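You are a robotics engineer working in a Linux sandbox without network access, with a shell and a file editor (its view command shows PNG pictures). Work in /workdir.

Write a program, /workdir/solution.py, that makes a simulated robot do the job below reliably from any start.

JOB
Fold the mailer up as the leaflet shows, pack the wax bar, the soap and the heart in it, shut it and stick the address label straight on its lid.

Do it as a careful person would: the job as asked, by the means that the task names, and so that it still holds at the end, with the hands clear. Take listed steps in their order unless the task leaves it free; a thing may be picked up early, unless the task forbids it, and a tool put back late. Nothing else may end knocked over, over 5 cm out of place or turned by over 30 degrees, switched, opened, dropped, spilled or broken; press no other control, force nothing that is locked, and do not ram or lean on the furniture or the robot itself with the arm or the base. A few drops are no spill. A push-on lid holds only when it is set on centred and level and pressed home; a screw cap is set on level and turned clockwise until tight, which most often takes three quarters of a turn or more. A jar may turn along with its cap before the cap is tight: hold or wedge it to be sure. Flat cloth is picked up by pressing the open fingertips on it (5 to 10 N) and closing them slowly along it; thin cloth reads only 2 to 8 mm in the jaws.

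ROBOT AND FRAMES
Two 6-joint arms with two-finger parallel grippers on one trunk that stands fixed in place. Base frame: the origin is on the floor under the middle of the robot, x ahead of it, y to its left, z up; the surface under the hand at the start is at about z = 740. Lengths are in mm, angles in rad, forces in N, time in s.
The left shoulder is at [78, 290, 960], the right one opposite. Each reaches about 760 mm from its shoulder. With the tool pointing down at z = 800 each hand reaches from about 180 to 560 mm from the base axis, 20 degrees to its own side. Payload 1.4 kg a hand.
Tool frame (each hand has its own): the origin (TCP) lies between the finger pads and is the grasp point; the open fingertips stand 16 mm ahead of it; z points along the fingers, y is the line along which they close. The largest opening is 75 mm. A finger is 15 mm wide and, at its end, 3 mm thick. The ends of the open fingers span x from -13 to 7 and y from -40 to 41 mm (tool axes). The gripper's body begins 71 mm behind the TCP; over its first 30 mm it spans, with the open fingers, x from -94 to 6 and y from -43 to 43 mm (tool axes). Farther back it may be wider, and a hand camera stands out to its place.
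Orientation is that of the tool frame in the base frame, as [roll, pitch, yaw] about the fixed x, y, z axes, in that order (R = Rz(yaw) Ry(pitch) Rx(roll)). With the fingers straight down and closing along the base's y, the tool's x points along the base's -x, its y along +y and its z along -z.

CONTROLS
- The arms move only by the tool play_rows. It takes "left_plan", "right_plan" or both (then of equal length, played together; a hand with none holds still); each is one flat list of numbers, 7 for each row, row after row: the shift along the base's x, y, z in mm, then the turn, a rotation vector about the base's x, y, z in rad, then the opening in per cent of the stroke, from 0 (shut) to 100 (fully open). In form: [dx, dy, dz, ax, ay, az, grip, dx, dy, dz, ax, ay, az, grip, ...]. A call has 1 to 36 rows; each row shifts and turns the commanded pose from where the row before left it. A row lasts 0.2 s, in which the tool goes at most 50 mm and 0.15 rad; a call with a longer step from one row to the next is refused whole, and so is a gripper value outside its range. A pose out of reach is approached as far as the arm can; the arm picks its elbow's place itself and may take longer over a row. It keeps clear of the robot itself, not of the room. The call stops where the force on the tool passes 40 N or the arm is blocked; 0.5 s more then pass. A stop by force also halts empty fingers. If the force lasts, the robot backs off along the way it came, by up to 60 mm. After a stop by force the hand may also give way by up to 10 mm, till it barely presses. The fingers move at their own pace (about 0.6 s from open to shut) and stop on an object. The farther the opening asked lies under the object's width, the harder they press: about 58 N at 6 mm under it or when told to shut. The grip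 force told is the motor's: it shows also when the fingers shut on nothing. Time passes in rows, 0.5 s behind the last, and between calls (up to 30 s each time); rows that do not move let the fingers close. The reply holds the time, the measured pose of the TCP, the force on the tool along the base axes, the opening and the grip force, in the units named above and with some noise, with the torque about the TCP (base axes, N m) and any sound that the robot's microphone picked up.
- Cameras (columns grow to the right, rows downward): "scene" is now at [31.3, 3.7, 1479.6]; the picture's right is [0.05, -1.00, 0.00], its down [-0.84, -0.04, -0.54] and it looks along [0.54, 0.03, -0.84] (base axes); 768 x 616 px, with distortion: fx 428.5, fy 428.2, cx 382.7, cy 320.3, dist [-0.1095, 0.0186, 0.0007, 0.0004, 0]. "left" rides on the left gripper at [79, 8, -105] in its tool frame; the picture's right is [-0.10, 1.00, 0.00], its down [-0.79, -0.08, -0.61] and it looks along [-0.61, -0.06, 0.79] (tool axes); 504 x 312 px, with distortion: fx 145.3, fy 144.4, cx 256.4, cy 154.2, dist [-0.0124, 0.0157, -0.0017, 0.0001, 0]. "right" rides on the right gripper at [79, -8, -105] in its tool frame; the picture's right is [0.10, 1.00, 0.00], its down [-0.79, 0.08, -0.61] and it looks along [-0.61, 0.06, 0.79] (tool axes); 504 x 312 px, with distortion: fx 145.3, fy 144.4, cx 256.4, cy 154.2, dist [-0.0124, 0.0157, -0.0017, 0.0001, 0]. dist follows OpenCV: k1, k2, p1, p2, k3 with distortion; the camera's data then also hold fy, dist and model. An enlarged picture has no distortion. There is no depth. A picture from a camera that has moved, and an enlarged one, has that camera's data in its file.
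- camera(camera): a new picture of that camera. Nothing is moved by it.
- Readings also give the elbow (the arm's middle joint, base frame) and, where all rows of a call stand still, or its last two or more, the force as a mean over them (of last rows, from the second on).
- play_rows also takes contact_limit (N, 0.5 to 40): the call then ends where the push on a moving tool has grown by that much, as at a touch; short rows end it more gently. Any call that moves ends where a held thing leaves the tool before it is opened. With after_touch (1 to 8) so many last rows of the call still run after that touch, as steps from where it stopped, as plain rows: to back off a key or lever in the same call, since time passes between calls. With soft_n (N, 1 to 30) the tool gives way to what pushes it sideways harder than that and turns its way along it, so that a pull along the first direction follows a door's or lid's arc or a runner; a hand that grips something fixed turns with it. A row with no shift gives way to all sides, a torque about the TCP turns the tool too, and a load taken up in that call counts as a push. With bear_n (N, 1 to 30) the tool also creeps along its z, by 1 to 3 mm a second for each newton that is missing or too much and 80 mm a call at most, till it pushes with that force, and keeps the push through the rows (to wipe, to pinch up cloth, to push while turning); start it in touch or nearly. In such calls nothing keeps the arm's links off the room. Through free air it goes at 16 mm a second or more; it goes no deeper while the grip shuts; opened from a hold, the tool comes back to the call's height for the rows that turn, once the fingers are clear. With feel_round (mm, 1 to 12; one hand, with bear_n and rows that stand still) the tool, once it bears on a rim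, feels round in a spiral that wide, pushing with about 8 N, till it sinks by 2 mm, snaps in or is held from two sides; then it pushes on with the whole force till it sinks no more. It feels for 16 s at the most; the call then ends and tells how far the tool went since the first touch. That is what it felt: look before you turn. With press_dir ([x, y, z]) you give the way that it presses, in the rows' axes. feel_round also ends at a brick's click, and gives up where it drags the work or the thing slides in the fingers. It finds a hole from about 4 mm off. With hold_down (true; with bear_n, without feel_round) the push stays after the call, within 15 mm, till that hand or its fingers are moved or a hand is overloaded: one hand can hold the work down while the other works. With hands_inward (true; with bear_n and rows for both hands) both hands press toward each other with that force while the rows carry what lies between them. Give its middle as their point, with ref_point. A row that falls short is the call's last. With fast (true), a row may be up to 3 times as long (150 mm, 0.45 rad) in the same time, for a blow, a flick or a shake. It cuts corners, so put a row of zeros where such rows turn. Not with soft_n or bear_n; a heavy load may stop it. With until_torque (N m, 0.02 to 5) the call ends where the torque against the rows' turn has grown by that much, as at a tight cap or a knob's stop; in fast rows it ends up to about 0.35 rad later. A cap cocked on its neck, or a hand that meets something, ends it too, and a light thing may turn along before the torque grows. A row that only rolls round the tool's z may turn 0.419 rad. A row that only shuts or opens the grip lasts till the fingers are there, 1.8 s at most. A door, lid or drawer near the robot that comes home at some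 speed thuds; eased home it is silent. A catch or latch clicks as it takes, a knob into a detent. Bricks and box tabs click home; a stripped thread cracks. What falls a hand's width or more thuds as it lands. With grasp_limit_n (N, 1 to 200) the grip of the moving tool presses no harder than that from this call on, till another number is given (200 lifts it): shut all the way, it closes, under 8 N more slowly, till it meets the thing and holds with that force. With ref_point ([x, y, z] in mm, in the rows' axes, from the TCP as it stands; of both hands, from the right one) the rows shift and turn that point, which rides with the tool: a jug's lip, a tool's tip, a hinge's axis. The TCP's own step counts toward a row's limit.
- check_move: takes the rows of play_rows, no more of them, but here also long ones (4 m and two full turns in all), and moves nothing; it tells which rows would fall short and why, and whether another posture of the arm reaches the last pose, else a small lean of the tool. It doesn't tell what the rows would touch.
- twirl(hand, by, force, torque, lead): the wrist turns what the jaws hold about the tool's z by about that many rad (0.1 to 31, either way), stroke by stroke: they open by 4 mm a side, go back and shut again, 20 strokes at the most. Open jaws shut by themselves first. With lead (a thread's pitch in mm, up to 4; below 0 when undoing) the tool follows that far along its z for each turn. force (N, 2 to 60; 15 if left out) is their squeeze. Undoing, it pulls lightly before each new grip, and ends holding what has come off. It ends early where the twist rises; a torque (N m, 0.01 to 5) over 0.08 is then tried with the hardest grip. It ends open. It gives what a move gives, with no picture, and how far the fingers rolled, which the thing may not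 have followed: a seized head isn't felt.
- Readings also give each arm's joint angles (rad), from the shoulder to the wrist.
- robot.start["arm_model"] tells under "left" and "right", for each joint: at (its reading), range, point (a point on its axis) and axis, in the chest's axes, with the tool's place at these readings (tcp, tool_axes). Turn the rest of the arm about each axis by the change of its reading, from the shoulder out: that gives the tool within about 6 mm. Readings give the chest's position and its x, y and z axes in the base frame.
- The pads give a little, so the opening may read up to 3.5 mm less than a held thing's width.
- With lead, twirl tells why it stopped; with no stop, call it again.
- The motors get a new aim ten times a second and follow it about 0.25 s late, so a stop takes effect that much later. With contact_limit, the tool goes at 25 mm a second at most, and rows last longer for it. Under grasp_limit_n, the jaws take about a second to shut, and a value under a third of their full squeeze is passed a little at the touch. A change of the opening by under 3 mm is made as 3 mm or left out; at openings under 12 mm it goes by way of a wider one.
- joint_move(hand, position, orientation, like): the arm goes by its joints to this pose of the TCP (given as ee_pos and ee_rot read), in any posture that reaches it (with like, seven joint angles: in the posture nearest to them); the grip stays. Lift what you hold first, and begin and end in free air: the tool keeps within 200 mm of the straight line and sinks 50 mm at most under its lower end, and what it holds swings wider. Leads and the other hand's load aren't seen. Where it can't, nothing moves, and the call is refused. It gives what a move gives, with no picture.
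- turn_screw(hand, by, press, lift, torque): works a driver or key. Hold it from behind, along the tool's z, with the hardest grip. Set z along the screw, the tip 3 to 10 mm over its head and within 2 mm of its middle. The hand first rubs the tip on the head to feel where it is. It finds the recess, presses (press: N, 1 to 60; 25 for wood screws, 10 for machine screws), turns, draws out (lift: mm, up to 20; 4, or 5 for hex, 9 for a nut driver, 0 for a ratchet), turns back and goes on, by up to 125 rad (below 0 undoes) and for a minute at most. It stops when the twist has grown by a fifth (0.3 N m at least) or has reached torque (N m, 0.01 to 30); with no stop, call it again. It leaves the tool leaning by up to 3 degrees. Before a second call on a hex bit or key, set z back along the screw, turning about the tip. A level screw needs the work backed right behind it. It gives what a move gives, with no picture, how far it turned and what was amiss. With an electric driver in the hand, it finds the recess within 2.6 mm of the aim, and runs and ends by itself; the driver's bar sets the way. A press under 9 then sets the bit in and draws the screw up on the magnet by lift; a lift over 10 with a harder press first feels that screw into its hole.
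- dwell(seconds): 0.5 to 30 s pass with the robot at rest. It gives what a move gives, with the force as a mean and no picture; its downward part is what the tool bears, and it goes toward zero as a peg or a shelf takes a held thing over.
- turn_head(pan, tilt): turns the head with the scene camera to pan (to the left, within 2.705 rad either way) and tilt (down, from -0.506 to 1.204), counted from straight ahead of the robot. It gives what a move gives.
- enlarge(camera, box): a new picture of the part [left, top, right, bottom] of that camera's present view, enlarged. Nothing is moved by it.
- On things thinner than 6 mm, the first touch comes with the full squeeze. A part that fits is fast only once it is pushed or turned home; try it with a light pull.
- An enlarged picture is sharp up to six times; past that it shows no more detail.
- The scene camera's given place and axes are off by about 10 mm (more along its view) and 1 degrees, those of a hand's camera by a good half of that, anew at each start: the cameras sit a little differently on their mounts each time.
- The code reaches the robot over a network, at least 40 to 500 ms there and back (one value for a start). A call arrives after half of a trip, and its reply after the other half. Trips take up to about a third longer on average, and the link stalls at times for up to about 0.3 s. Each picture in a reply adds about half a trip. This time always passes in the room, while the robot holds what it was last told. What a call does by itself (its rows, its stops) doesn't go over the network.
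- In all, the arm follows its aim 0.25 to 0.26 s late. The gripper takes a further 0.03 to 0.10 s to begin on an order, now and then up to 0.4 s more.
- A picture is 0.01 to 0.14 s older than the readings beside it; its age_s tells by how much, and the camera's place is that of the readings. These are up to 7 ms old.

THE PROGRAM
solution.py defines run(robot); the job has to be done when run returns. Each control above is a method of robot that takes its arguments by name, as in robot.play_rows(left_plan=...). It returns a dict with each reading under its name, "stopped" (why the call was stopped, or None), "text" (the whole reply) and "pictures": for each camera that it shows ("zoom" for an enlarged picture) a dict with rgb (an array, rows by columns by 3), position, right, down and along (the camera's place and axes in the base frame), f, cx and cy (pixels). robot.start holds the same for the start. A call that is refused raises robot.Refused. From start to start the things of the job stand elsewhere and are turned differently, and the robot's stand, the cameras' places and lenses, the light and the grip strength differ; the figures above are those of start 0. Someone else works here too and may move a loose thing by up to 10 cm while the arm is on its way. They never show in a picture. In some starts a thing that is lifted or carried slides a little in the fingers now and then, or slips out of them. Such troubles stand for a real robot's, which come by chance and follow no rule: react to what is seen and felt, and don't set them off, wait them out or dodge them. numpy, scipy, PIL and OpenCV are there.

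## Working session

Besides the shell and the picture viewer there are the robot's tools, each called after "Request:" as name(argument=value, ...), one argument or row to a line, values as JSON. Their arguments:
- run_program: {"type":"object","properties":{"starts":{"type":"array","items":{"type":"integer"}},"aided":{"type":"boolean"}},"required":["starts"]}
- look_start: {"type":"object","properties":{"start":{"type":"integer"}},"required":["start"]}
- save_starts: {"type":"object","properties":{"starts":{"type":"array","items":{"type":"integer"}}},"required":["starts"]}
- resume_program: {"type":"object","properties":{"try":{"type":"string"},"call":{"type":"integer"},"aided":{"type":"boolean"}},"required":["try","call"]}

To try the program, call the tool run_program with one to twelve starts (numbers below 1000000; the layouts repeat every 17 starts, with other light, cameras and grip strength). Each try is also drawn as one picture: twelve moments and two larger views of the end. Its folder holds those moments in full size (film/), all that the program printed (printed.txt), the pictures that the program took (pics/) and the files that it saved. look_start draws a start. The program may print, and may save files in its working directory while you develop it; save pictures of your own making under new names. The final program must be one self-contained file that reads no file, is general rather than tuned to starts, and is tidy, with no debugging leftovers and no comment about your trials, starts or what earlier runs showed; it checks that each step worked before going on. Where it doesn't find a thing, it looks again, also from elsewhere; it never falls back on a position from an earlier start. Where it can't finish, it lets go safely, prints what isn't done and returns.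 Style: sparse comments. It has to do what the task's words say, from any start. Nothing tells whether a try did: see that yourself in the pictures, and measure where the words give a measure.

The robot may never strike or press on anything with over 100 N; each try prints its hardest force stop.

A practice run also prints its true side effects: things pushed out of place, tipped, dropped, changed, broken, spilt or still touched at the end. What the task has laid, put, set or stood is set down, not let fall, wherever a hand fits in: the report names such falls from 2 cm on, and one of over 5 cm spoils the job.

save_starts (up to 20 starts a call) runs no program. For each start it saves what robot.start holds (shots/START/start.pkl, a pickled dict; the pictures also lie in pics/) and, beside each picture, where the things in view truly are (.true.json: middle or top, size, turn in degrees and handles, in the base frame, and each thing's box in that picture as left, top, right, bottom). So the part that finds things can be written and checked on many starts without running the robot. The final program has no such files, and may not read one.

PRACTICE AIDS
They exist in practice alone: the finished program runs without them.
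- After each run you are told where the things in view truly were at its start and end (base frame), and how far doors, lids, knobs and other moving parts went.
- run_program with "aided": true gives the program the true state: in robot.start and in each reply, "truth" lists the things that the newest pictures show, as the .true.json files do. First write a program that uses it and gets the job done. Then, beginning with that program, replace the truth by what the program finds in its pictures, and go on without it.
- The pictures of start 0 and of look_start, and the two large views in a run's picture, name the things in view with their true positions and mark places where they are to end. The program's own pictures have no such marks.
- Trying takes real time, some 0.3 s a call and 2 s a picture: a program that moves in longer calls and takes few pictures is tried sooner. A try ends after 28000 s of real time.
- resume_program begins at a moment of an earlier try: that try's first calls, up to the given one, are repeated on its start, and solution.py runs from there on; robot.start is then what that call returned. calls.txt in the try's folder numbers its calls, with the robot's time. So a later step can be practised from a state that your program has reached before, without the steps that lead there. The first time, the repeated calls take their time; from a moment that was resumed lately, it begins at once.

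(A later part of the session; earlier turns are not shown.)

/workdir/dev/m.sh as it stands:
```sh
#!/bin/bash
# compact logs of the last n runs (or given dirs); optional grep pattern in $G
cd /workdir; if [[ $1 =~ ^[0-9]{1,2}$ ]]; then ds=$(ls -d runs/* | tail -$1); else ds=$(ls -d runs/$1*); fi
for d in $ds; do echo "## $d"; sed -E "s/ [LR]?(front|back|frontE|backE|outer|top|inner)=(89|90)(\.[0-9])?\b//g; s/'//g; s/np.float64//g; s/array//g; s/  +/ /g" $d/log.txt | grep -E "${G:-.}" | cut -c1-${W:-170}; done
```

```bash
cd /workdir; ls runs | tail -3; G='====|RETRY|FAILED|STOP|look|label|packed|CHECK' W=200 dev/m.sh 072
```

```text
070_start9
071_start9
072_start33
## runs/072_start33
CHECKPOINT survey call 45 t 88.2
==== 0 moving the goods aside
CHECKPOINT 0 call 87 t 181.0
==== 1 raising the back wall
look 0.88 [391.1 -8.0 0.6] back=13.7 lid=11.2 tuck=4.1 
look 0.91 [391.1 -8.3 0.6] back=82.4 LbackE=-7.7 RbackE=-7.3 LbackE=-7
RETRY the back wall doesnt stay up
look 0.91 [391.1 -8.4 0.6] back=82.4 LbackE=-7.7 RbackE=-7.3 
look 0.94 [391.0 -8.3 0.6] back=82.4 LbackE=-7.7 RbackE=-7.3 back=82
look 0.83 [391.1 -8.1 0.6] back=94.0 LbackE=-0.1 LbackE=-13
CHECKPOINT 1 call 138 t 312.0
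==== 2 raising the front wall
look 0.83 [390.9 -8.3 0.5] back=94.0 LbackE=-0.1 back=86 RbackE=-13
RETRY the tuck is not in the fingers
look 0.7 [395.2 -7.9 0.3] back=94.0 LbackE=-0.1 @=(407, -20, 741, -1, 0)
look 0.78 [395.1 -8.1 0.2] back=94.0 LbackE=-0.1 
RETRY the tuck is not in the fingers
look 0.68 [397.5 -7.8 0.3] back=94.0 LbackE=-0.1 lid=2 @=(409, -20, 741, -1, 0)
look 0.78 [397.3 -7.8 0.2] back=94.0 LbackE=-0.1 
look 0.92 [425.0 44.7 -23.5] front=-1.6 back=84.7 LbackE=-0.1 back=84 @=(438, 31, 741, -25, 0)
look 0.85 [424.9 44.8 -23.5] front=-2.0 back=84.7 LbackE=-0.1 
RETRY the front wall doesnt stay up
look 0.85 [424.9 44.8 -23.5] front=-2.0 back=84.7 LbackE=-0.1 
look 0.85 [424.9 44.8 -23.5] front=-2.0 back=84.7 LbackE=-0.1 
look 0.77 [427.0 53.8 -24.5] front=11.5 back=83.8 LbackE=-0.1 front=13 LbackE=-9 lid=0 @=(440, 40, 741, -26, 0)
look 0.73 [428.0 58.3 -24.7] front=76.2 back=84.1 LbackE=-0.1 
CHECKPOINT 2 call 215 t 496.2
==== 3 folding the right ears
look 0.75 [427.6 58.8 -25.3] front=76.2 back=84.1 LbackE=-0.1 front=79
look 0.88 [401.9 45.2 -89.4] front=86.2 back=81.3 LbackE=-0.1 front=86 back=81 @=(414, 33, 742, -91, 0)
look 0.91 [401.6 46.9 -89.0] front=79.0 back=80.6 LbackE=-0.1 RfrontE=95.1 RbackE=-8.8 @=(415, 35, 741, -90, 0)
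RETRY an ear doesnt stay in
look 0.91 [401.6 46.9 -89.0] front=79.0 back=80.6 LbackE=-0.1 RfrontE=95.1 RbackE=-8.8 
look 0.95 [401.8 46.9 -89.1] front=79.0 back=80.6 LbackE=-0.1 RfrontE=95.1 RbackE=-8.8 front=79
look 0.93 [399.7 45.8 -89.3] front=86.7 back=80.4 LbackE=-0.1 RfrontE=95.1 RbackE=-8.8 front=87 @=(412, 33, 742, -91, 0)
look 0.89 [398.5 46.0 -89.9] front=78.9 back=72.5 LbackE=-0.1 RfrontE=94.7 RbackE=92.0 @=(411, 33, 741, -91, 0)
CHECKPOINT 3 call 292 t 662.0
==== 4 folding the left ears
look 0.85 [398.6 46.0 -89.8] front=78.9 back=72.5 LbackE=-0.1 RfrontE=94.7 RbackE=92.0 front=79
look 0.88 [383.4 1.1 -89.9] front=86.4 back=72.8 LbackE=-0.1 RfrontE=94.7 RbackE=92.0 front=86 @=(395, -11, 741, -91, 0)
look 0.86 [386.8 -1.5 -90.9] front=79.0 back=70.4 LfrontE=98.8 RfrontE=94.7 RbackE=92.0 RfrontE=86 @=(399, -14, 741, -92, 0)
CHECKPOINT 4 call 338 t 759.5
==== 5 rolling the left wall
look 0.94 [386.9 -1.6 -90.9] front=79.0 back=70.4 LfrontE=98.8 RfrontE=94.7 RbackE=92.0 front=79
look 0.97 [399.8 1.5 -89.9] front=86.8 back=70.9 LfrontE=98.8 RfrontE=94.7 RbackE=92.0 front=86 @=(412, -11, 741, -91, 0)
look 0.78 [399.9 -2.3 -90.1] front=86.8 back=83.8 LfrontE=98.8 Louter=52.6 Ltop=49.0 Linner=4.0 RfrontE=94.7 RbackE=92.0 @=(412, -15, 741, -91, 0)
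look 0.52 [400.4 6.9 -90.3] front=86.8 back=88.5 RfrontE=94.7 RbackE=92.0 
look 0.7 [400.0 -2.4 -90.2] front=87.1 back=88.5 RfrontE=94.7 RbackE=92.0 @=(411, -15, 741, -91, 0)
look 0.79 [400.0 -2.6 -90.1] front=87.1 back=88.5 RfrontE=94.7 RbackE=92.0 
look 0.71 [400.0 -2.9 -90.1] front=87.7 back=88.6 Louter=88.7 Ltop=86.2 Linner=86.8 RfrontE=94.7 RbackE=92.0 
CHECKPOINT 5 call 421 t 929.3
==== 6 rolling the right wall
look 0.77 [399.9 -2.8 -90.1] front=87.7 back=88.6 Louter=88.7 Ltop=86.2 Linner=86.8 RfrontE=94.7 RbackE=92.0 
look 0.81 [395.9 150.1 -89.9] front=88.2 back=88.4 Louter=88.7 Ltop=86.2 Linner=86.8 RfrontE=94.7 RbackE=92.0 @=(411, 138, 742, -91, 0)
look 0.82 [399.8 61.5 -89.2] front=88.2 back=88.7 Louter=88.7 Ltop=86.2 Linner=86.8 RfrontE=94.7 RbackE=92.0 Router=52.7 Rtop=49.0 Rinner=4.0 @=(413, 50, 742, -91, 0)
look 0.69 [400.0 62.5 -89.2] front=88.2 Louter=88.7 Ltop=86.2 Linner=86.8 Router=82.0 Rtop=81.9 Rinner=82.8
look 0.67 [399.5 62.9 -89.2] front=88.6 Louter=88.7 Ltop=86.2 Linner=86.8 Router=82.0 Rtop=81.9 Rinner=82.8 @=(412, 51, 741, -91, 0)
look 0.68 [399.6 62.9 -89.1] front=88.6 Louter=88.7 Ltop=86.2 Linner=86.8 Router=82.0 Rtop=81.9 Rinner=82.8 
look 0.81 [399.5 62.8 -89.2] Louter=88.7 Ltop=86.2 Linner=86.8 Router=88.9 Rtop=91.0 
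CHECKPOINT 6 call 495 t 1079.7
==== 7 folding the tuck
look 0.93 [399.6 62.9 -89.3] Louter=88.7 Ltop=86.2 Linner=86.8 Router=88.9 Rtop=91.0 
look 0.91 [432.3 95.6 -89.8] lid=0.1 Louter=88.7 Ltop=86.2 Linner=86.8 Router=88.9 Rtop=91.0 @=(445, 83, 742, -91, 0)
look 0.91 [432.0 95.9 -89.7] lid=2.0 tuck=48.0 Louter=88.7 Ltop=86.2 Linner=86.8 Router=88.9 Rtop=91.0 @=(445, 83, 742, -91, 0)
CHECKPOINT 7 call 515 t 1130.4
==== 8 folding the right wing
look 0.89 [390.4 52.4 -89.5] lid=1.9 tuck=48.0 Louter=88.7 Ltop=86.2 Linner=86.8 Router=88.9 Rtop=91.0 @=(402, 40, 742, -91, 0)
look 0.82 [389.0 54.4 -89.3] lid=-1.1 tuck=48.2 Louter=88.7 Ltop=86.2 Linner=86.8 Rwing=89.3 Router=88.9 Rtop=91.0 @=(401, 42, 741, -91, 0)
CHECKPOINT 8 call 544 t 1198.6
==== 9 folding the left wing
look 0.79 [389.0 54.5 -89.3] lid=-1.1 tuck=48.2 Louter=88.7 Ltop=86.2 Linner=86.8 Rwing=89.3 Router=88.9 Rtop=91.0 lid=-1
look 0.64 [378.3 -46.4 -90.2] lid=-1.0 tuck=48.2 Louter=88.7 Ltop=86.2 Linner=86.8 Rwing=89.3 Router=88.9 Rtop=91.0 @=(388, -58, 742, -91, 0)
look 0.55 [417.1 46.8 -60.1] lid=2.3 tuck=39.0 Lwing=86.6 Louter=88.7 Ltop=86.2 Linner=86.8 Rwing=89.3 Router=88.9 Rtop=91.0 @=(429, 33, 741, -61, 0)
CHECKPOINT 9 call 578 t 1284.1
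==== 10 packing the goods
packed {wax bar: (0, 0), soap: (0, 0), heart: (0, 0)}
look 0.54 [417.2 46.8 -60.1] lid=2.3 tuck=39.0 Lwing=86.6 Louter=88.7 Ltop=86.2 Linner=86.8 Rwing=89.3 Router=88.9 Rtop=91.0 lid=-1
look 0.53 [417.2 46.8 -60.1] lid=2.3 tuck=39.0 Lwing=86.6 Louter=88.7 Ltop=86.2 Linner=86.8 Rwing=89.3 Router=88.9 Rtop=91.0 
packed {wax bar: (482, ([-39.5, 7. ])), soap: (0, 0), heart: (0, 0)}
look 0.53 [417.2 46.8 -60.1] lid=2.3 tuck=39.0 Lwing=86.6 Louter=88.7 Ltop=86.2 Linner=86.8 Rwing=89.3 Router=88.9 Rtop=91.0 
look 0.52 [417.2 46.8 -60.1] lid=2.3 tuck=39.0 Lwing=86.6 Louter=88.7 Ltop=86.2 Linner=86.8 Rwing=89.3 Router=88.9 Rtop=91.0 
packed {wax bar: (486, ([-55.1, 5.6])), soap: (536, ([47.3, 2. ])), heart: (0, 0)}
look 0.52 [417.2 46.8 -60.1] lid=2.3 tuck=39.0 Lwing=86.6 Louter=88.7 Ltop=86.2 Linner=86.8 Rwing=89.3 Router=88.9 Rtop=91.0 
look 0.52 [417.1 46.8 -60.1] lid=2.3 tuck=39.0 Lwing=86.6 Louter=88.7 Ltop=86.2 Linner=86.8 Rwing=89.3 Router=88.9 Rtop=91.0 
packed {wax bar: (498, ([-55.6, 6.2])), soap: (528, ([55.7, 2.2])), heart: (336, ([ 0.3, -6. ]))}
CHECKPOINT 10 call 638 t 1409.9
==== 11 shutting the lid
look 0.52 [417.1 46.8 -60.1] lid=2.3 tuck=39.0 Lwing=86.6 Louter=88.7 Ltop=86.2 Linner=86.8 Rwing=89.3 Router=88.9 Rtop=91.0 
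 STOP 649 stopped in row 3 (left hand): the held thing left the tool; the commanded pose is now the measured one
 STOP 652 stopped in row 1 (left hand): the held thing left the tool; the commanded pose is now the measured one
look 0.45 [424.6 52.2 -58.8] lid=34.1 tuck=89.0 Lwing=86.6 Louter=88.7 Ltop=86.2 Linner=86.8 Rwing=89.3 Router=88.9 Rtop=91.0 
RETRY the lid doesnt stay shut
look 0.45 [424.5 52.2 -58.8] lid=34.1 tuck=89.0 Lwing=86.6 Louter=88.7 Ltop=86.2 Linner=86.8 Rwing=89.3 Router=88.9 Rtop=91.0 
look 0.42 [424.5 52.3 -58.8] lid=34.1 tuck=89.0 Lwing=86.6 Louter=88.7 Ltop=86.2 Linner=86.8 Rwing=89.3 Router=88.9 Rtop=91.0 back=91
look 0.47 [398.7 41.4 -47.0] lid=29.9 tuck=89.0 Lwing=86.6 Louter=88.7 Ltop=86.2 Linner=86.8 Rwing=89.3 Router=88.9 Rtop=91.0 
RETRY the lid doesnt stay shut
look 0.47 [398.8 41.4 -47.0] lid=29.9 tuck=89.0 Lwing=86.6 Louter=88.7 Ltop=86.2 Linner=86.8 Rwing=89.3 Router=88.9 Rtop=91.0 
look 0.43 [398.8 41.4 -47.1] lid=29.9 tuck=89.0 Lwing=86.6 Louter=88.7 Ltop=86.2 Linner=86.8 Rwing=89.3 Router=88.9 Rtop=91.0 
look 0.37 [364.5 34.8 -37.7] lid=24.3 tuck=89.0 Lwing=86.6 Louter=88.7 Ltop=86.2 Linner=86.8 Rwing=89.3 Router=88.9 Rtop=91.0 
RETRY the lid doesnt stay shut
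look 0.37 [364.4 34.8 -37.7] lid=24.3 tuck=89.0 Lwing=86.6 Louter=88.7 Ltop=86.2 Linner=86.8 Rwing=89.3 Router=88.9 Rtop=91.0 
look 0.25 [363.7 33.4 -38.8] lid=24.3 tuck=89.0 Lwing=86.6 Louter=88.7 Ltop=86.2 Linner=86.8 Rwing=89.3 Router=88.9 Rtop=91.0 
look 0.35 [359.6 12.6 -27.6] lid=20.0 tuck=89.0 Lwing=86.6 Louter=88.7 Ltop=86.2 Linner=86.8 Rwing=89.3 Router=88.9 Rtop=91.0 
RETRY the lid doesnt stay shut
FAILED Traceback (most recent call last):
 log(====,i,name); carry_out(b,*step); checkpoint(str(i),[b],robot)
```

View /workdir/runs/072_start33/film.png

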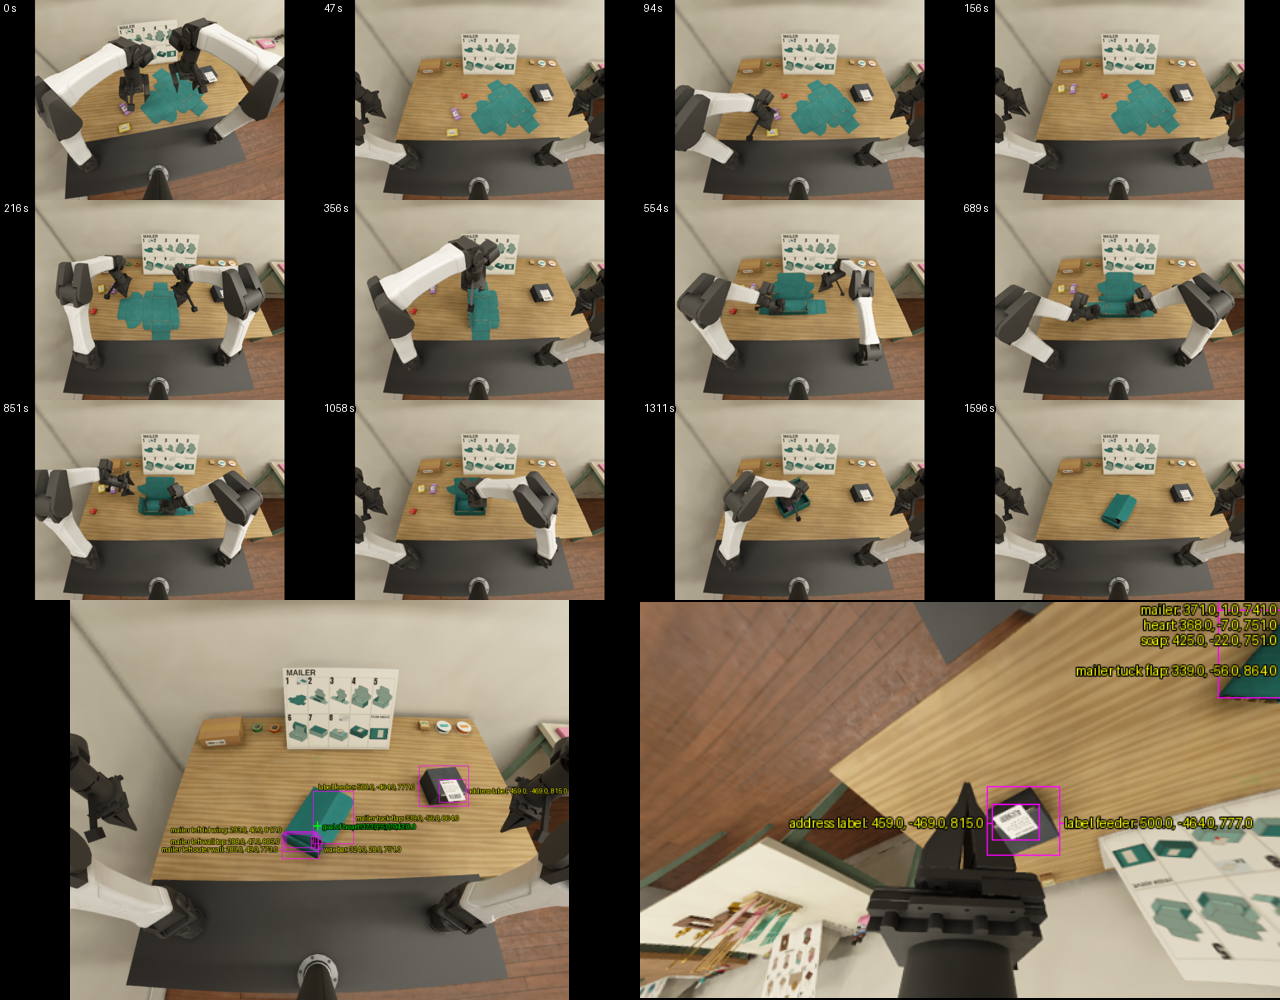

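```bash
cd /workdir; W=230 dev/m.sh 072 | sed -E 's/ [LR]?(outer|top|inner|wing|frontE|backE)=[0-9]+\.[0-9]//g' | awk '/==== 11/,0' | head -70
```

```text
==== 11 shutting the lid
look 0.52 [417.1 46.8 -60.1] lid=2.3 tuck=39.0 
643 corner tuck flap=99 lid=6 L[-15.1 32.1 169.2] e[-5.1 -5.5 8.5] f[ 1.7 0.7 -5.7] g48.5
 STOP 649 stopped in row 3 (left hand): the held thing left the tool; the commanded pose is now the measured one
 STOP 652 stopped in row 1 (left hand): the held thing left the tool; the commanded pose is now the measured one
655 down tuck flap=52 front=91 lid=86 Llid wing=89 @=(438, 39, 741, -60, 0) L[-12.8 -50.7 60.2] e[-4.8 2.2 4.5] f[ 1.8 0.4 -7.2] g61.9
657 f tuck flap=50 L[-12.5 -49.3 59.2] e[-4.5 3.6 3.6] f[ 1.3 -0.2 -10.3] g61.9
659 f tuck flap=46 L[-12.4 -50.2 58.2] e[-4.4 2.7 2.5] f[ 0.8 -0.4 -15.9] g62.1
662 off tuck flap=55 lid=54 @=(437, 39, 741, -60, 0) L[-22.1 -54. 134.1] e[-2.6 3. -0.9] f[-0.1 -0.7 0.5] g61.6
go left 10 0.0
look 0.45 [424.6 52.2 -58.8] lid=34.1 tuck=89.0 
RETRY the lid doesnt stay shut
look 0.45 [424.5 52.2 -58.8] lid=34.1 tuck=89.0 
look 0.42 [424.5 52.3 -58.8] lid=34.1 tuck=89.0 back=91
670 corner lid=62 L[-19. -12.9 124.3] e[ -9. -3. -10.4] f[-0.4 -0.5 0.1] g41.4
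680 down lid=87 tuck flap=38 @=(411, 29, 741, -48, 0) L[ -9.3 -48.7 81.3] e[-1.4 4.2 25.7] f[ 7.1 4. -17.4] g61.4
682 f tuck flap=35 L[ -8.4 -49.2 81. ] e[-0.4 3.7 25.3] f[ 6.7 3.9 -21.1] g61.4
684 f tuck flap=30 L[ -8.1 -49. 77.8] e[-0.2 3.9 22.1] f[ 5.6 3.3 -25.4] g61.0
687 off tuck flap=45 lid=55 L[-15.7 -53.5 154.1] e[-0.1 2.9 -0.6] f[-0.1 -0.4 0.6] g61.9
go left 2 0.0
look 0.47 [398.7 41.4 -47.0] lid=29.9 tuck=89.0 
RETRY the lid doesnt stay shut
look 0.47 [398.8 41.4 -47.0] lid=29.9 tuck=89.0 
look 0.43 [398.8 41.4 -47.1] lid=29.9 tuck=89.0 
695 corner L[-19.3 -6.8 131.5] e[-9.3 -2.2 -8.1] f[ 0.5 0.1 -0.8] g41.6
705 down lid=87 tuck flap=34 @=(390, 16, 741, -38, 0) L[ -9.8 -48.7 80.9] e[-1.8 4.2 25.3] f[ 6.2 2.3 -16. ] g61.2
707 f tuck flap=31 L[ -8.8 -49.1 80.5] e[-0.8 3.8 24.8] f[ 5.7 2.1 -19.6] g61.0
709 f tuck flap=27 L[ -8.2 -47.8 79.3] e[-0.2 5.1 23.6] f[ 5.1 1.8 -24.8] g60.7
712 off tuck flap=43 lid=55 @=(389, 16, 741, -39, 0) L[-18.1 -51.4 155. ] e[-1.4 4.2 -0.6] f[-0.5 -0.4 0.7] g61.6
go left 2 0.0
look 0.37 [364.5 34.8 -37.7] lid=24.3 tuck=89.0 
RETRY the lid doesnt stay shut
look 0.37 [364.4 34.8 -37.7] lid=24.3 tuck=89.0 
look 0.25 [363.7 33.4 -38.8] lid=24.3 tuck=89.0 
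720 corner L[-18.1 3.1 137.8] e[-8.1 -0. -7.8] f[ 0.1 0.2 -0.3] g42.3
730 down lid=87 tuck flap=33 @=(371, 1, 741, -29, 0) L[-10.5 -46.2 81.2] e[-2.5 6.7 25.5] f[ 5.4 1.1 -15.4] g61.9
732 f tuck flap=31 @=(371, 1, 742, -29, 0) L[-10. -47.2 80.7] e[-2. 5.7 25. ] f[ 5.1 0.9 -19.3] g61.6
734 f tuck flap=26 L[ -9.2 -47.1 79.8] e[-1.2 5.8 24.1] f[ 4.6 0.9 -24.7] g61.4
737 off tuck flap=41 lid=55 @=(371, 1, 741, -29, 0) L[-13.2 -50.4 159.7] e[3.4 3.9 2.9] f[-0.5 -0.4 -0.3] g62.6
go left 2 0.0
look 0.35 [359.6 12.6 -27.6] lid=20.0 tuck=89.0 
RETRY the lid doesnt stay shut
FAILED Traceback (most recent call last):
 File "solution.py", line 2117, in drive
 log(====,i,name); carry_out(b,*step); checkpoint(str(i),[b],robot)
 ~~~~~~~~~^^^^^^^^^
 File "solution.py", line 1994, in carry_out
 raise Failed("it failed again and again")
<run_path>.Failed: it failed again and again
```

```bash
cd /workdir; W=200 dev/m.sh 072 | awk '/==== 1 /,/==== 4/' | grep -v stroke | head -90; ls runs/072_start33 | head -100 | tr '\n' ' '
```

```text
==== 1 raising the back wall
plan [433.2 -225.9 33.0] -> [413.8 -61.4 33.0] [-15. 210.] [ 90. -45.]
plan [427.6 -42.6 39.7] -> [382.8 -28.0 -0.0] [ 30. 210.] [ -45. -105.]
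plan [400.0 -33.5 5.3] -> [390.0 -10.0 0.0] [ 30. 210.] [ -30. -105.]
112 under tuck flap=4 lid=12 back=13 @=(403, -21, 742, -1, 0) L[-30. 259.5 75.7] e[ 0. 4.5 -4.3] f[ 1.6 -2.8 0.3] g0.0
look 0.88 [391.1 -8.0 0.6] back=13.7 lid=11.2 tuck=4.1 
118 over back=144 lid=0 LbackE=-20 tuck flap=1 @=(403, -21, 741, -1, 0) L[-29.7 25.3 28.4] e[0.3 5.1 4. ] f[ -0.2 -6.9 -12.6] g0.0
look 0.91 [391.1 -8.3 0.6] back=82.4 LbackE=-7.7 RbackE=-7.3 LbackE=-7
RETRY the back wall doesnt stay up
look 0.91 [391.1 -8.4 0.6] back=82.4 LbackE=-7.7 RbackE=-7.3 
look 0.94 [391.0 -8.3 0.6] back=82.4 LbackE=-7.7 RbackE=-7.3 back=82
133 over back=147 LbackE=-28 L[-31.9 19.7 28.5] e[-1.9 1. 7. ] f[ -0.1 -5.7 -13.5] g0.0
look 0.83 [391.1 -8.1 0.6] back=94.0 LbackE=-0.1 LbackE=-13
CHECKPOINT 1 call 138 t 312.0
==== 2 raising the front wall
go left 1 0.0
look 0.83 [390.9 -8.3 0.5] back=94.0 LbackE=-0.1 back=86 RbackE=-13
RETRY the tuck is not in the fingers
look 0.7 [395.2 -7.9 0.3] back=94.0 LbackE=-0.1 @=(407, -20, 741, -1, 0)
go left 1 0.0
look 0.78 [395.1 -8.1 0.2] back=94.0 LbackE=-0.1 
RETRY the tuck is not in the fingers
look 0.68 [397.5 -7.8 0.3] back=94.0 LbackE=-0.1 lid=2 @=(409, -20, 741, -1, 0)
go left 1 0.0
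look 0.78 [397.3 -7.8 0.2] back=94.0 LbackE=-0.1 
go right 6 0.0
look 0.92 [425.0 44.7 -23.5] front=-1.6 back=84.7 LbackE=-0.1 back=84 @=(438, 31, 741, -25, 0)
177 over L[-37.7 18.7 1.5] e[-8. 1.7 -0.5] f[ -0.2 -0.5 -23.3] g16.8 R[-36. -31.5 16.1] e[ -1. -4.4 -15.7] f[ 0. -0.5 0.1] g0.0
178 snap 19 @=(438, 32, 741, -25, 0)
go left 14 0.0
look 0.85 [424.9 44.8 -23.5] front=-2.0 back=84.7 LbackE=-0.1 
RETRY the front wall doesnt stay up
look 0.85 [424.9 44.8 -23.5] front=-2.0 back=84.7 LbackE=-0.1 
look 0.85 [424.9 44.8 -23.5] front=-2.0 back=84.7 LbackE=-0.1 
go right 6 0.0
go left 7 0.0
look 0.77 [427.0 53.8 -24.5] front=11.5 back=83.8 LbackE=-0.1 front=13 LbackE=-9 lid=0 @=(440, 40, 741, -26, 0)
209 over L[-35.3 11.2 1.4] e[-7.3 3.8 -0.6] f[ -0.4 -0.7 -23.1] g15.4 R[-37.9 -36.6 24.1] e[-2.9 -9.4 -7.8] f[ 0. 9.2 -5.7] g0.0
210 snap 24 front=135 LfrontE=-2 RfrontE=-2 @=(440, 43, 741, -26, 0)
go left 14 0.0
look 0.73 [428.0 58.3 -24.7] front=76.2 back=84.1 LbackE=-0.1 
CHECKPOINT 2 call 215 t 496.2
==== 3 folding the right ears
go left 9 0.0
look 0.75 [427.6 58.8 -25.3] front=76.2 back=84.1 LbackE=-0.1 front=79
look 0.88 [401.9 45.2 -89.4] front=86.2 back=81.3 LbackE=-0.1 front=86 back=81 @=(414, 33, 742, -91, 0)
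237 front ear L[-61.8 -61.5 39.3] e[-3.3 0.6 1. ] f[ 1.5 0.1 -10.1] g3.0 R[ 56.8 -43.6 35.2] e[ 0.5 0.1 -0.2] f[-0.1 -1. -0. ] g0.0
238 snap 28 RfrontE=161 @=(416, 35, 741, -90, 0)
239 rest L[-61.8 -61.5 39.3] e[-3.3 0.6 1. ] f[ 1.5 0.1 -10.1] g3.0 R[117.3 -21. 99.4] e[-0. 0.3 -0.1] f[-0.2 0. 0.1] g0.0
240 snap 29 RfrontE=95 @=(416, 34, 742, -90, 0)
go right 8 0.0
254 back ear L[-62.4 -61.8 39.1] e[-3.9 0.4 0.8] f[ 1.6 0. -10.2] g3.0 R[52.8 47.8 30.7] e[-0.6 3.3 0.8] f[ 0.2 -0.2 0.4] g0.0
255 snap 30 RbackE=-9 @=(415, 35, 742, -90, 0)
256 rest L[-62.4 -61.9 39.1] e[-3.9 0.3 0.8] f[ 1.6 0. -10.2] g3.0 R[120. 15.8 94.1] e[ 1.7 1. -0.8] f[-0.7 0.3 -0.2] g0.0
257 snap 31 
go right 2 0.0
look 0.91 [401.6 46.9 -89.0] front=79.0 back=80.6 LbackE=-0.1 RfrontE=95.1 RbackE=-8.8 @=(415, 35, 741, -90, 0)
RETRY an ear doesnt stay in
look 0.91 [401.6 46.9 -89.0] front=79.0 back=80.6 LbackE=-0.1 RfrontE=95.1 RbackE=-8.8 
look 0.95 [401.8 46.9 -89.1] front=79.0 back=80.6 LbackE=-0.1 RfrontE=95.1 RbackE=-8.8 front=79
look 0.93 [399.7 45.8 -89.3] front=86.7 back=80.4 LbackE=-0.1 RfrontE=95.1 RbackE=-8.8 front=87 @=(412, 33, 742, -91, 0)
285 back ear L[-61.2 -61.6 39.1] e[-3.3 -1.7 0.8] f[ 2. 0.5 -10.4] g3.0 R[53.7 46.3 29.5] e[ 0.2 1.4 -0.6] f[ 0.4 -0.1 0.6] g0.0
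286 snap 36 RbackE=161 back=72 @=(411, 33, 741, -91, 0)
287 rest L[-61.2 -61.4 39.4] e[-3.3 -1.5 1.1] f[ 2. 0.5 -10.5] g3.0 R[120. 15.1 94.2] e[ 1.7 -0.2 -1.2] f[-0.2 -0.2 0. ] g0.0
288 snap 37 RbackE=95 @=(411, 33, 742, -91, 0)
go right 2 0.0
look 0.89 [398.5 46.0 -89.9] front=78.9 back=72.5 LbackE=-0.1 RfrontE=94.7 RbackE=92.0 @=(411, 33, 741, -91, 0)
CHECKPOINT 3 call 292 t 662.0
==== 4 folding the left ears
calls.txt cp_0.pkl cp_1.pkl cp_10.pkl cp_2.pkl cp_3.pkl cp_4.pkl cp_5.pkl cp_6.pkl cp_7.pkl cp_8.pkl cp_9.pkl cp_survey.pkl film film.png log.txt pics printed.txt s00.jpg s01.jpg s02.jpg s03.jpg s04.jpg s05.jpg s06.jpg s07.jpg s08.jpg s09.jpg s10.jpg s100.jpg s101.jpg s11.jpg s12.jpg s13.jpg s14.jpg s15.jpg s16.jpg s17.jpg s18.jpg s19.jpg s20.jpg s21.jpg s22.jpg s23.jpg s24.jpg s25.jpg s26.jpg s27.jpg s28.jpg s29.jpg s30.jpg s31.jpg s32.jpg s33.jpg s34.jpg s35.jpg s36.jpg s37.jpg s38.jpg s39.jpg s40.jpg s41.jpg s42.jpg s43.jpg s44.jpg s45.jpg s46.jpg s47.jpg s48.jpg s49.jpg s50.jpg s51.jpg s52.jpg s53.jpg s54.jpg s55.jpg s56.jpg s57.jpg s58.jpg s59.jpg s60.jpg s61.jpg s62.jpg s63.jpg s64.jpg s65.jpg s66.jpg s67.jpg s68.jpg s69.jpg s70.jpg s71.jpg s72.jpg s73.jpg s74.jpg s75.jpg s76.jpg s77.jpg s78.jpg s79.jpg 
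```

```bash
cd /workdir; cat src/blank.py; sed -n 1,140p src/model.py; W=230 dev/m.sh 071 | sed -E 's/ [LR]?(outer|top|inner|wing|frontE|backE)=[0-9]+\.[0-9]//g' | awk '/shutting/,0' | head -12
```

```text
# Half of the flat mailer in its own frame: x to its right, y toward the lid, origin in the middle of the floor.
HALF = vec((10, -121.3), (95, -121.3), (95, -119.5), (124, -117.5), (149.5, -104), (149.5, -66), (146.5, -63),
           (96, -63), (96, -59), (105, -60.1), (161.3, -60.1), (161.3, -56), (229, -53), (229, 53), (161.3, 56),
           (161.3, 60.1), (105, 60.1), (96, 59), (96, 63), (146.5, 63), (149.5, 66), (149.5, 104), (124, 117.5),
           (95, 119.5), (95, 122), (88, 124), (97, 126.6), (106.5, 131), (115, 138), (123, 146), (132.2, 158.6),
           (141, 173.8), (141, 211), (87.5, 230), (87.5, 237), (82.5, 237), (82.2, 272), (80.2, 281), (75, 288),
           (68, 292), (59, 293.5))
OUTLINE = flat_outline(HALF)


class Panel:
    """A stiff piece of the mailer, with its crease, in the flat blank's coordinates."""

    def __init__(self, parent, hinge, out, corners):
        self.parent = parent
        c = vec(*corners)
        self.corners = c if cv2.contourArea(np.float32(c), True) > 0 else c[::-1]
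        # The crease's frame: x runs out along the flat panel, y along the crease, z up.
        self.crease = pose((*hinge, CARD / 2), frame(Z, np.cross(Z, (*out, 0))))
        side = np.roll(self.corners, -1, 0) - self.corners
        self.normals = side[:, ::-1] * (1, -1) / np.linalg.norm(side, axis=1, keepdims=True)
        self.offsets = (self.normals * self.corners).sum(1)
        lo, hi = self.corners.min(0), self.corners.max(0)
        grid = np.mgrid[lo[0] + 3:hi[0]:8, lo[1] + 3:hi[1]:8].reshape(2, -1).T
        dots = np.concatenate([self.corners, along_polygon(self.corners, 5, 0)[0], grid[self.beyond(grid) < 0]])
        self.dots = np.column_stack([dots, np.full(len(dots), CARD / 2)])
        self.rim, along = along_polygon(self.corners, 4.0, 1.5)
        self.rim_along = np.column_stack([along, np.zeros(len(along))])
        self.face = grid[self.beyond(grid) < -4][::3]

    def beyond(self, p):
        return (p[..., :2] @ self.normals.T - self.offsets).max(-1)


def make_panels():
    def both(half):
        return flat_outline(vec(*half))

    panels = {"floor": Panel(None, (0, 0), (1, 0), both([(98.25, -59), (98.25, 59)])),
              "front": Panel("floor", (0, -59), (0, -1), both([(94.8, -121.3), (94.8, -59)])),
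              "back": Panel("floor", (0, 59), (0, 1), both([(94.8, 59), (94.8, 122)])),
              "lid": Panel("back", (0, 122), (0, 1), both([(87.05, 122), (87.05, 236.9)])),
              "tuck": Panel("lid", (0, 236.9), (0, 1), both([(82.5, 236.9), (82.2, 272), (80.2, 281), (75, 288), (68, 292), (59, 293.5)]))}
    ear = vec((94.8, 63), (146.5, 63), (149.5, 66), (149.5, 104), (124, 117.5), (94.8, 119.5))
    wing = vec((87.05, 124), (97, 126.6), (106.5, 131), (115, 138), (123, 146), (132.2, 158.6), (141, 173.8), (141, 211), (87.05, 230))
    for hand in HANDS:
        s = -SIDE[hand]
        for name, parent, x, y, corners in (
                ("front ear", "front", 94.8, -91, ear * (1, -1)), ("back ear", "back", 94.8, 91, ear), ("wing", "lid", 87.05, 192, wing),
                ("outer", "floor", 98.25, 0, [(98.25, -60.1), (161.3, -60.1), (161.3, 60.1), (98.25, 60.1)]),
                ("top", hand + " outer", 161.3, 0, [(161.3, -56), (168.1, -55.7), (168.1, 55.7), (161.3, 56)]),
                ("inner", hand + " top", 168.1, 0, [(168.1, -55.7), (229, -53), (229, 53), (168.1, 55.7)])):
            panels[hand + " " + name] = Panel(parent, (s * x, y), (s, 0), vec(*corners) * (s, 1))
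    return panels


PANELS = make_panels()


class Mailer:
    """Where the mailer lies and how far each crease is folded, in degrees."""

    def __init__(self, place, angles=None):
        self.place = place
        self.angle = dict.fromkeys(PANELS, 0.0) | (angles or {})

    def bent(self, angles):
        return Mailer(self.place, self.angle | angles)

    def poses(self):
        out = {None: self.place}
        for name, p in PANELS.items():
            out[name] = out[p.parent] @ p.crease @ pose((0, 0, 0), turn(Y, -self.angle[name])) @ inv(p.crease)
        return out

    def crease(self, name):
        return self.poses()[PANELS[name].parent] @ PANELS[name].crease

    def dots(self, names=PANELS):
        poses = self.poses()
        return np.concatenate([apply(poses[n], PANELS[n].dots) for n in names])


def hull(points):
    """Planes that bound the points: the hull's faces, and more that cut its sharp corners."""
    ways = vec(*[unit(d) for d in np.mgrid[-1:2, -1:2, -1:2].reshape(3, -1).T if d.any()])
    planes = np.concatenate([spatial.ConvexHull(points).equations, np.column_stack([ways, -(points @ ways.T).max(0)])])
    return np.unique(planes.round(4), axis=0)


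def brick(xs, ys, zs):
    return vec(*[(x, y, z) for x in xs for y in ys for z in zs])


FINGER_CUTS = [brick((6, x), (0, y), (z,)) for x, y, z in ((-5, 2, 0), (-31, 5.5, -25), (-64, 15, -50), (-94, 24, -60), (-94, 24, -72))]
FINGER = [np.concatenate(pair) for pair in zip(FINGER_CUTS, FINGER_CUTS[1:])]
BODY = [brick((-94, 6), (-45, 45), (-72, -97)), brick((61, 97), (-26, 26), (-102, -140)), brick((0, 70), (-14, 14), (-105, -135))]
FINGER_HULLS, BODY_HULLS = [hull(p) for p in FINGER], [hull(p) for p in BODY]


def to_segment(points, a, b):
    s = np.clip((points - a) @ (b - a) / ((b - a) @ (b - a)), 0, 1)
    return np.linalg.norm(points - a - s[:, None] * (b - a), axis=1)


class Shape:
    """The room that one arm takes up with its fingertips at t."""

    def __init__(self, arm, t, gap=0.0):
        q, self.room = arm.joints(t)
        self.t, self.gap = t, gap
        p = apply(t @ inv(chain(arm.hand, q)[0] @ TIP), chain(arm.hand, q)[1])
        self.links = [(apply(t, (-44, 0, -110)), p[4], 33), (p[4], p[3], 43), (p[3], p[2], 45), (p[2], p[1], 50)]

    def distance(self, points, fingers=True):
        """How far each point is from the arm."""
        v = apply(inv(self.t), points)
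        d = [(v @ h[:, :3].T + h[:, 3]).max(1) for h in BODY_HULLS]
        if fingers:
            v[:, 1] = np.abs(v[:, 1]) - self.gap / 2
            d += [(v @ h[:, :3].T + h[:, 3]).max(1) for h in FINGER_HULLS]
        return np.min(d + [to_segment(points, a, b) - r for a, b, r in self.links], 0)

    def parts(self):
        fingers = [(p + (0, self.gap / 2, 0)) * (1, s, 1) for p in FINGER for s in (1, -1)]
        return [(apply(self.t, p), 0) for p in fingers + BODY] + [(vec(a, b), r) for a, b, r in self.links]

    def balls(self):
        finger = np.concatenate(FINGER_CUTS) + (0, self.gap / 2, 0)
        corners = apply(self.t, np.concatenate([finger, finger * (1, -1, 1), brick((-94, -44, 6), (-45, 0, 45), (-72, -97)), BODY[1]]))
        balls = [(*(a + (b - a) * s), r) for a, b, r in self.links for s in np.linspace(0, 1, 5)]
        return np.concatenate([np.column_stack([corners, np.zeros(len(corners))]), balls])

    def apart(self, other):
        return min((a.distance(b[:, :3]) - b[:, 3]).min() for a, b in ((self, other.balls()), (other, self.balls())))

    def off_table(self):
        b = np.delete(self.balls(), np.r_[0:8, 20:28], 0)
        return (b[:, 2] - b[:, 3]).min() - TABLE

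    def off_trunk(self):
        b = self.balls()[:-7]
        return (np.linalg.norm(np.maximum(np.abs(b[:, :3] - (0, 0, 800)) - (165, 500, 50), 0), axis=1) - b[:, 3]).min()


def hand_pose(p, lean_x, lean_y, spin):
    """Fingertips at p, the camera toward the bearing spin, and the wrist then leaned toward x and y, in degrees."""
    return pose(p, rot(vec(-lean_y, lean_x, 0) * DEG) @ turn(Z, spin + 180) @ DOWN)
==== 11 shutting the lid
506 corner tuck flap=97 lid=8 L[-12. 33.2 167.3] e[-2. -9.7 5.8] f[ 0.4 1.1 -4.5] g49.1
 STOP 512 stopped in row 2 (left hand): the held thing left the tool; the commanded pose is now the measured one
517 down tuck flap=88 lid=91 Llid wing=89 back=91 @=(409, 48, 741, -59, 0) L[-14.4 -48.4 52. ] e[-6.4 3. -5.5] f[-0.4 -1.6 -1.5] g61.7
519 f L[-14.4 -47. 51.9] e[-6.4 4.4 -5.6] f[-0.5 -1.7 -5.2] g61.9
521 f L[-14.4 -47.2 51.8] e[-6.4 4.3 -5.7] f[ -0.7 -1.9 -11.3] g62.2
524 off L[-23.2 -53.6 126.9] e[-2.2 0.5 -2.5] f[-0.2 -0.6 0.9] g61.7
look 0.47 [402.1 47.6 -59.0] front=87.6 back=88.5 lid=99.9 tuck=89.0 
CHECKPOINT 11 call 527 t 1188.5
==== 12 sticking the label on
label [ 566.6 -361.9 815. ] -81.32 1.07 0.96
(0, 1) 25.0
```

```bash
cd /workdir; sed -n 1,145p src/track.py; for r in 059 060 061 062; do ls -d runs/$r* ; W=200 G='corner|fold|down|off' dev/m.sh $r | head -24; done 2>/dev/null | head -70
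```

```text
SIDES = max(len(p.corners) for p in PANELS.values())
NORMALS = vec(*[np.resize(p.normals, (SIDES, 2)) for p in PANELS.values()])
OFFSETS = vec(*[np.resize(p.offsets, SIDES) for p in PANELS.values()])


def family(name):
    return [name] + [n for child, p in PANELS.items() if p.parent == name for n in family(child)]


def face_seen(poses, eye, rays):
    """For each ray, the number of the panel whose coloured face it meets first; -1 for a cut edge or none."""
    back = vec(*[inv(poses[n]) for n in PANELS])
    o, d = back[:, :3, :3] @ eye + back[:, :3, 3], rays @ back[:, :3, :3].transpose(0, 2, 1)
    depths = []
    for z in (CARD * (o[:, 2] > CARD / 2), CARD * (o[:, 2] <= CARD / 2)):
        s = (z - o[:, 2])[:, None] / (d[..., 2] + 1e-12)
        p = o[:, None, :2] + s[..., None] * d[..., :2]
        inside = ((p @ NORMALS.transpose(0, 2, 1)) < OFFSETS[:, None] + 0.01).all(-1) & (s > 0)
        depths.append(np.where(inside, s, np.inf))
    depths = np.concatenate(depths + [np.full((1, len(rays)), 1e9)])
    first = depths.argmin(0)
    return np.where(first < len(PANELS), first, -1)


class Edges:
    """The places in a view where the mailer's colour should end at the given panels' rims, as the model has it."""

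    def __init__(self, view, mailer, names, hidden):
        poses, eye, order = mailer.poses(), view.pose[:3, 3], list(PANELS)
        local, owner, uv, normal, faces = [], [], [], [], []
        for n in names:
            p, t = PANELS[n], poses[n]
            for z in (0, CARD):
                rim = np.column_stack([p.rim, np.full(len(p.rim), z)])
                a, b = view.project(apply(t, [rim, rim + p.rim_along]))
                local.append(rim)
                uv.append(a)
                normal.append((b - a)[:, ::-1] * (1, -1))
                owner += [order.index(n)] * len(rim)
            faces.append(apply(t, np.column_stack([p.face, np.full(len(p.face), CARD / 2)])))
        local, owner, uv, normal = np.concatenate(local), np.array(owner), np.concatenate(uv), np.concatenate(normal)
        normal /= np.linalg.norm(normal, axis=1, keepdims=True) + 1e-9
        faces = view.project(np.concatenate(faces))
        probes = np.concatenate([uv + k * normal for k in (-2, -0.4, 0.4, 2)] + [faces])
        teal = face_seen(poses, eye, view.rays(probes)) >= 0
        free = view.inside(probes, 4) & (view.sample(hidden, probes) < 0.5)
        n = 4 * len(uv)
        a, b, c, d = teal[:n].reshape(4, -1)
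        ok = (a == b) & (b != c) & (c == d) & free[:n].reshape(4, -1).all(0)
        normal[c] *= -1
        self.view, self.local, self.owner, self.uv, self.normal = view, local[ok], owner[ok], uv[ok], normal[ok]
        self.faces = faces[teal[n:] & free[n:]]

    def tealness(self, uv):
        return np.clip((self.view.sample(self.view.hue, uv) - 0.03) / 0.09, 0, 1) if len(uv) else np.zeros(0)

    def evidence(self):
        return np.max([self.tealness(self.uv + (k - 2) * self.normal) * (1 - self.tealness(self.uv + (k + 2) * self.normal))
                       for k in (-2, 0, 2)], 0)

    def score(self):
        return (self.evidence() - 0.35).sum() - (1 - self.tealness(self.faces)).sum()

    def snap(self, reach):
        """Moves each place to the nearest end of the colour; tells which were found."""
        if not len(self.uv):
            return np.zeros(0, bool)
        s = np.arange(-reach - 3, reach + 3.01, 0.5)
        line = self.uv[:, None] + s[None, :, None] * self.normal[:, None]
        tint, teal = ndimage.gaussian_filter1d(self.view.sample(self.view.tint, line), 1.2, axis=1), self.tealness(line)
        drop = (tint[:, 5:-7] - tint[:, 7:-5]) * teal[:, 2:-10] * (1 - teal[:, 10:-2])
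        k = (drop * (1 - 0.5 * np.abs(s[6:-6]) / reach)).argmax(1)
        i = np.arange(len(k))
        self.uv = self.uv + s[k + 6, None] * self.normal
        return (teal[i, k + 2] > 0.6) & (teal[i, k + 10] < 0.5) & (drop[i, k] > 2)

    def points(self, poses):
        t = vec(*[poses[n] for n in PANELS])[self.owner]
        return (t[:, :3, :3] @ self.local[..., None])[..., 0] + t[:, :3, 3]

    def miss(self, poses):
        return ((self.view.project(self.points(poses)) - self.uv) * self.normal).sum(1)


def arm_mask(view, shapes):
    mask = np.zeros((view.h, view.w), np.uint8)
    for shape in shapes:
        for part, radius in shape.parts():
            depth = apply(inv(view.pose), part)[:, 2].min()
            if depth > 20 + 2 * radius:
                outline = cv2.convexHull(np.int32(np.clip(view.project(part), -20000, 20000)))
                cv2.fillConvexPoly(mask, outline, 1)
                cv2.polylines(mask, [outline], True, 1, int(min(2 * (radius + 3) * view.f[0] / depth, 900)) + 1)
    return mask.astype(np.float32)


def scan_crease(view, hidden, mailer, names, angles, unsure=()):
    """The best fitting angle, the same for each of the named creases."""
    parts = [n for n in family(names[0]) if not any(n in family(u) for u in unsure if u in family(names[0]))]

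    def score(a):
        return Edges(view, mailer.bent(dict.fromkeys(names, a)), parts, hidden).score()

    return mailer.bent(dict.fromkeys(names, float(max(np.arange(angles[0], angles[1] + 1, 2), key=score))))


def search_mailer(view, hidden, mailer, reach=112):
    """Where the mailer's outline fits best, far round its last place."""
    teal = cv2.blur(np.clip((view.hue - 0.03) / 0.09, 0, 1), (5, 5))
    shifts = np.mgrid[-reach:reach + 1:7, -reach:reach + 1:7, :1].reshape(3, -1).T
    best = (-1, mailer)
    for yaw in range(-30, 31, 5):
        turned = Mailer(mailer.place @ level(0, 0, yaw, 0), mailer.angle)
        e = Edges(view, turned, PANELS, 0 * hidden)
        uv, normal = view.project(e.points(turned.poses())[::3] + shifts[:, None]), 8 * e.normal[::3]
        score = (view.sample(teal, uv - normal) - view.sample(teal, uv + normal)).sum(1)
        best = max(best, (score.max(), Mailer(shifted(turned.place, shifts[score.argmax()]), mailer.angle)), key=lambda b: b[0])
    return best[1]


def fit_mailer(views, mailer, free, reaches=(8, 5, 3, 2), stay=1.0):
    """Fits the mailer's place and the named creases to the views; gives it with the share of its edges that fit."""
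    start, x = mailer, np.zeros(3 + len(free))

    def model(x):
        return Mailer(start.place @ level(*x[:3], 0), start.angle | {n: start.angle[n] + a for n, a in zip(free, x[3:])})

    for reach in reaches:
        edges = [Edges(v, model(x), PANELS, hidden) for v, hidden in views]
        found = np.concatenate([e.snap(reach) for e in edges])

        def error(x):
            poses = model(x).poses()
            return np.concatenate([e.miss(poses) for e in edges]) * found

        r = error(x)
        jac = np.column_stack([(error(x + 0.05 * d) - r) / 0.05 for d in np.eye(len(x))])
        prior, dx = np.diag(np.concatenate([np.full(3, 0.02 * stay), np.full(len(free), 0.05)])), 0 * x
        for _ in range(8):
            w = 1 / (1 + ((r + jac @ dx) / (0.3 * reach)) ** 2)
            dx = -np.linalg.solve(jac.T @ (jac * w[:, None]) + prior, jac.T @ (r * w) + prior @ x)
        x = x + dx
    return model(x), (found & (np.abs(r + jac @ dx) < 1.5)).sum() / max(len(found), 50)
runs/059_start4
## runs/059_start4
507 corner tuck flap=101 lid=7 L[-10.7 32.5 167.5] e[ -0.7 -11.7 5.8] f[ 0.3 1.3 -4.4] g39.8
507 corner L[-10.7 32.5 167.5] e[ -0.7 -11.7 5.8] f[ 0.3 1.3 -4.4] g39.8 R[137.3 -19.5 2. ] e[ 41.3 -29.5 -64. ] f[2.4 0.8 1.8] g0.0
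510 fold lid=16 back=91 L[-10.8 11.9 158.1] e[ -0.8 -16.4 1.7] f[-0.2 0.2 -3.7] g39.9
512 fold tuck flap=104 lid=23 L[-11.3 1.8 150.6] e[ -1.3 -12. 2.1] f[ 0.5 1.1 -4.7] g39.1
514 fold tuck flap=108 lid=31 L[-11.3 -7.8 140.1] e[-1.3 -8.8 1.6] f[ 0.3 1.6 -4.9] g39.1
516 fold tuck flap=114 lid=40 Llid wing=88 Rlid wing=88 @=(378, 70, 741, -89, 0) L[-11. -13.2 127.5] e[-1. -3.5 0.8] f[ 0.4 1.9 -4.4] g38.7
518 fold tuck flap=116 lid=48 @=(383, 69, 741, -89, 0) L[-10.7 -15.4 115.8] e[-0.7 2.9 2.3] f[ 0.4 1.7 -4. ] g37.9
520 fold tuck flap=118 lid=56 @=(386, 68, 741, -89, 0) L[ -9.6 -18.2 105.8] e[0.4 6.9 5.2] f[ 0.8 1.5 -4.5] g34.6
522 fold tuck flap=115 lid=63 @=(387, 69, 741, -89, 0) L[ -9.1 -22. 97. ] e[0.9 6.6 4. ] f[-0.2 -0.1 -3.1] g34.8
524 fold tuck flap=113 lid=67 L[ -9.2 -24.6 91.4] e[0.8 6. 3.6] f[-0.4 -0.2 -3. ] g34.8
527 down tuck flap=88 lid=91 @=(376, 71, 741, -88, 0) L[-10.6 -51.8 55.5] e[-2.6 -0. -1.5] f[ 0.1 -0.8 -3. ] g61.9
534 off L[-18.8 -57.4 132.3] e[-1.6 0.5 -0.2] f[ 0.2 -0. 0. ] g61.8
runs/060_start6
## runs/060_start6
runs/061_start4
## runs/061_start4
runs/062_start4
## runs/062_start4
508 corner tuck flap=102 lid=8 Rlid wing=86 Rtop=94 L[-11.8 31.2 166. ] e[-1.8 -7.4 5.4] f[ 0.6 1.1 -4.7] g46.8
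518 down tuck flap=88 lid=91 Llid wing=89 Rlid wing=89 @=(405, 57, 741, -57, 0) L[-11.4 -50.5 55.1] e[-3.4 1.3 -1.9] f[-0.4 -0.7 -3.1] g62.2
525 off @=(405, 56, 741, -57, 0) L[-19.2 -55.3 132.7] e[-0.8 0.8 0.9] f[ 0.3 0.2 -0.4] g62.2
551 off [([427.0, 44.0, 805.0], -58.0, 2, [803.0, 807.0])] R[ -0.8 -73.1 36.2] e[ 1.3 0.5 -1.1] f[ 0.2 -1.4 0.7] g14.2
```

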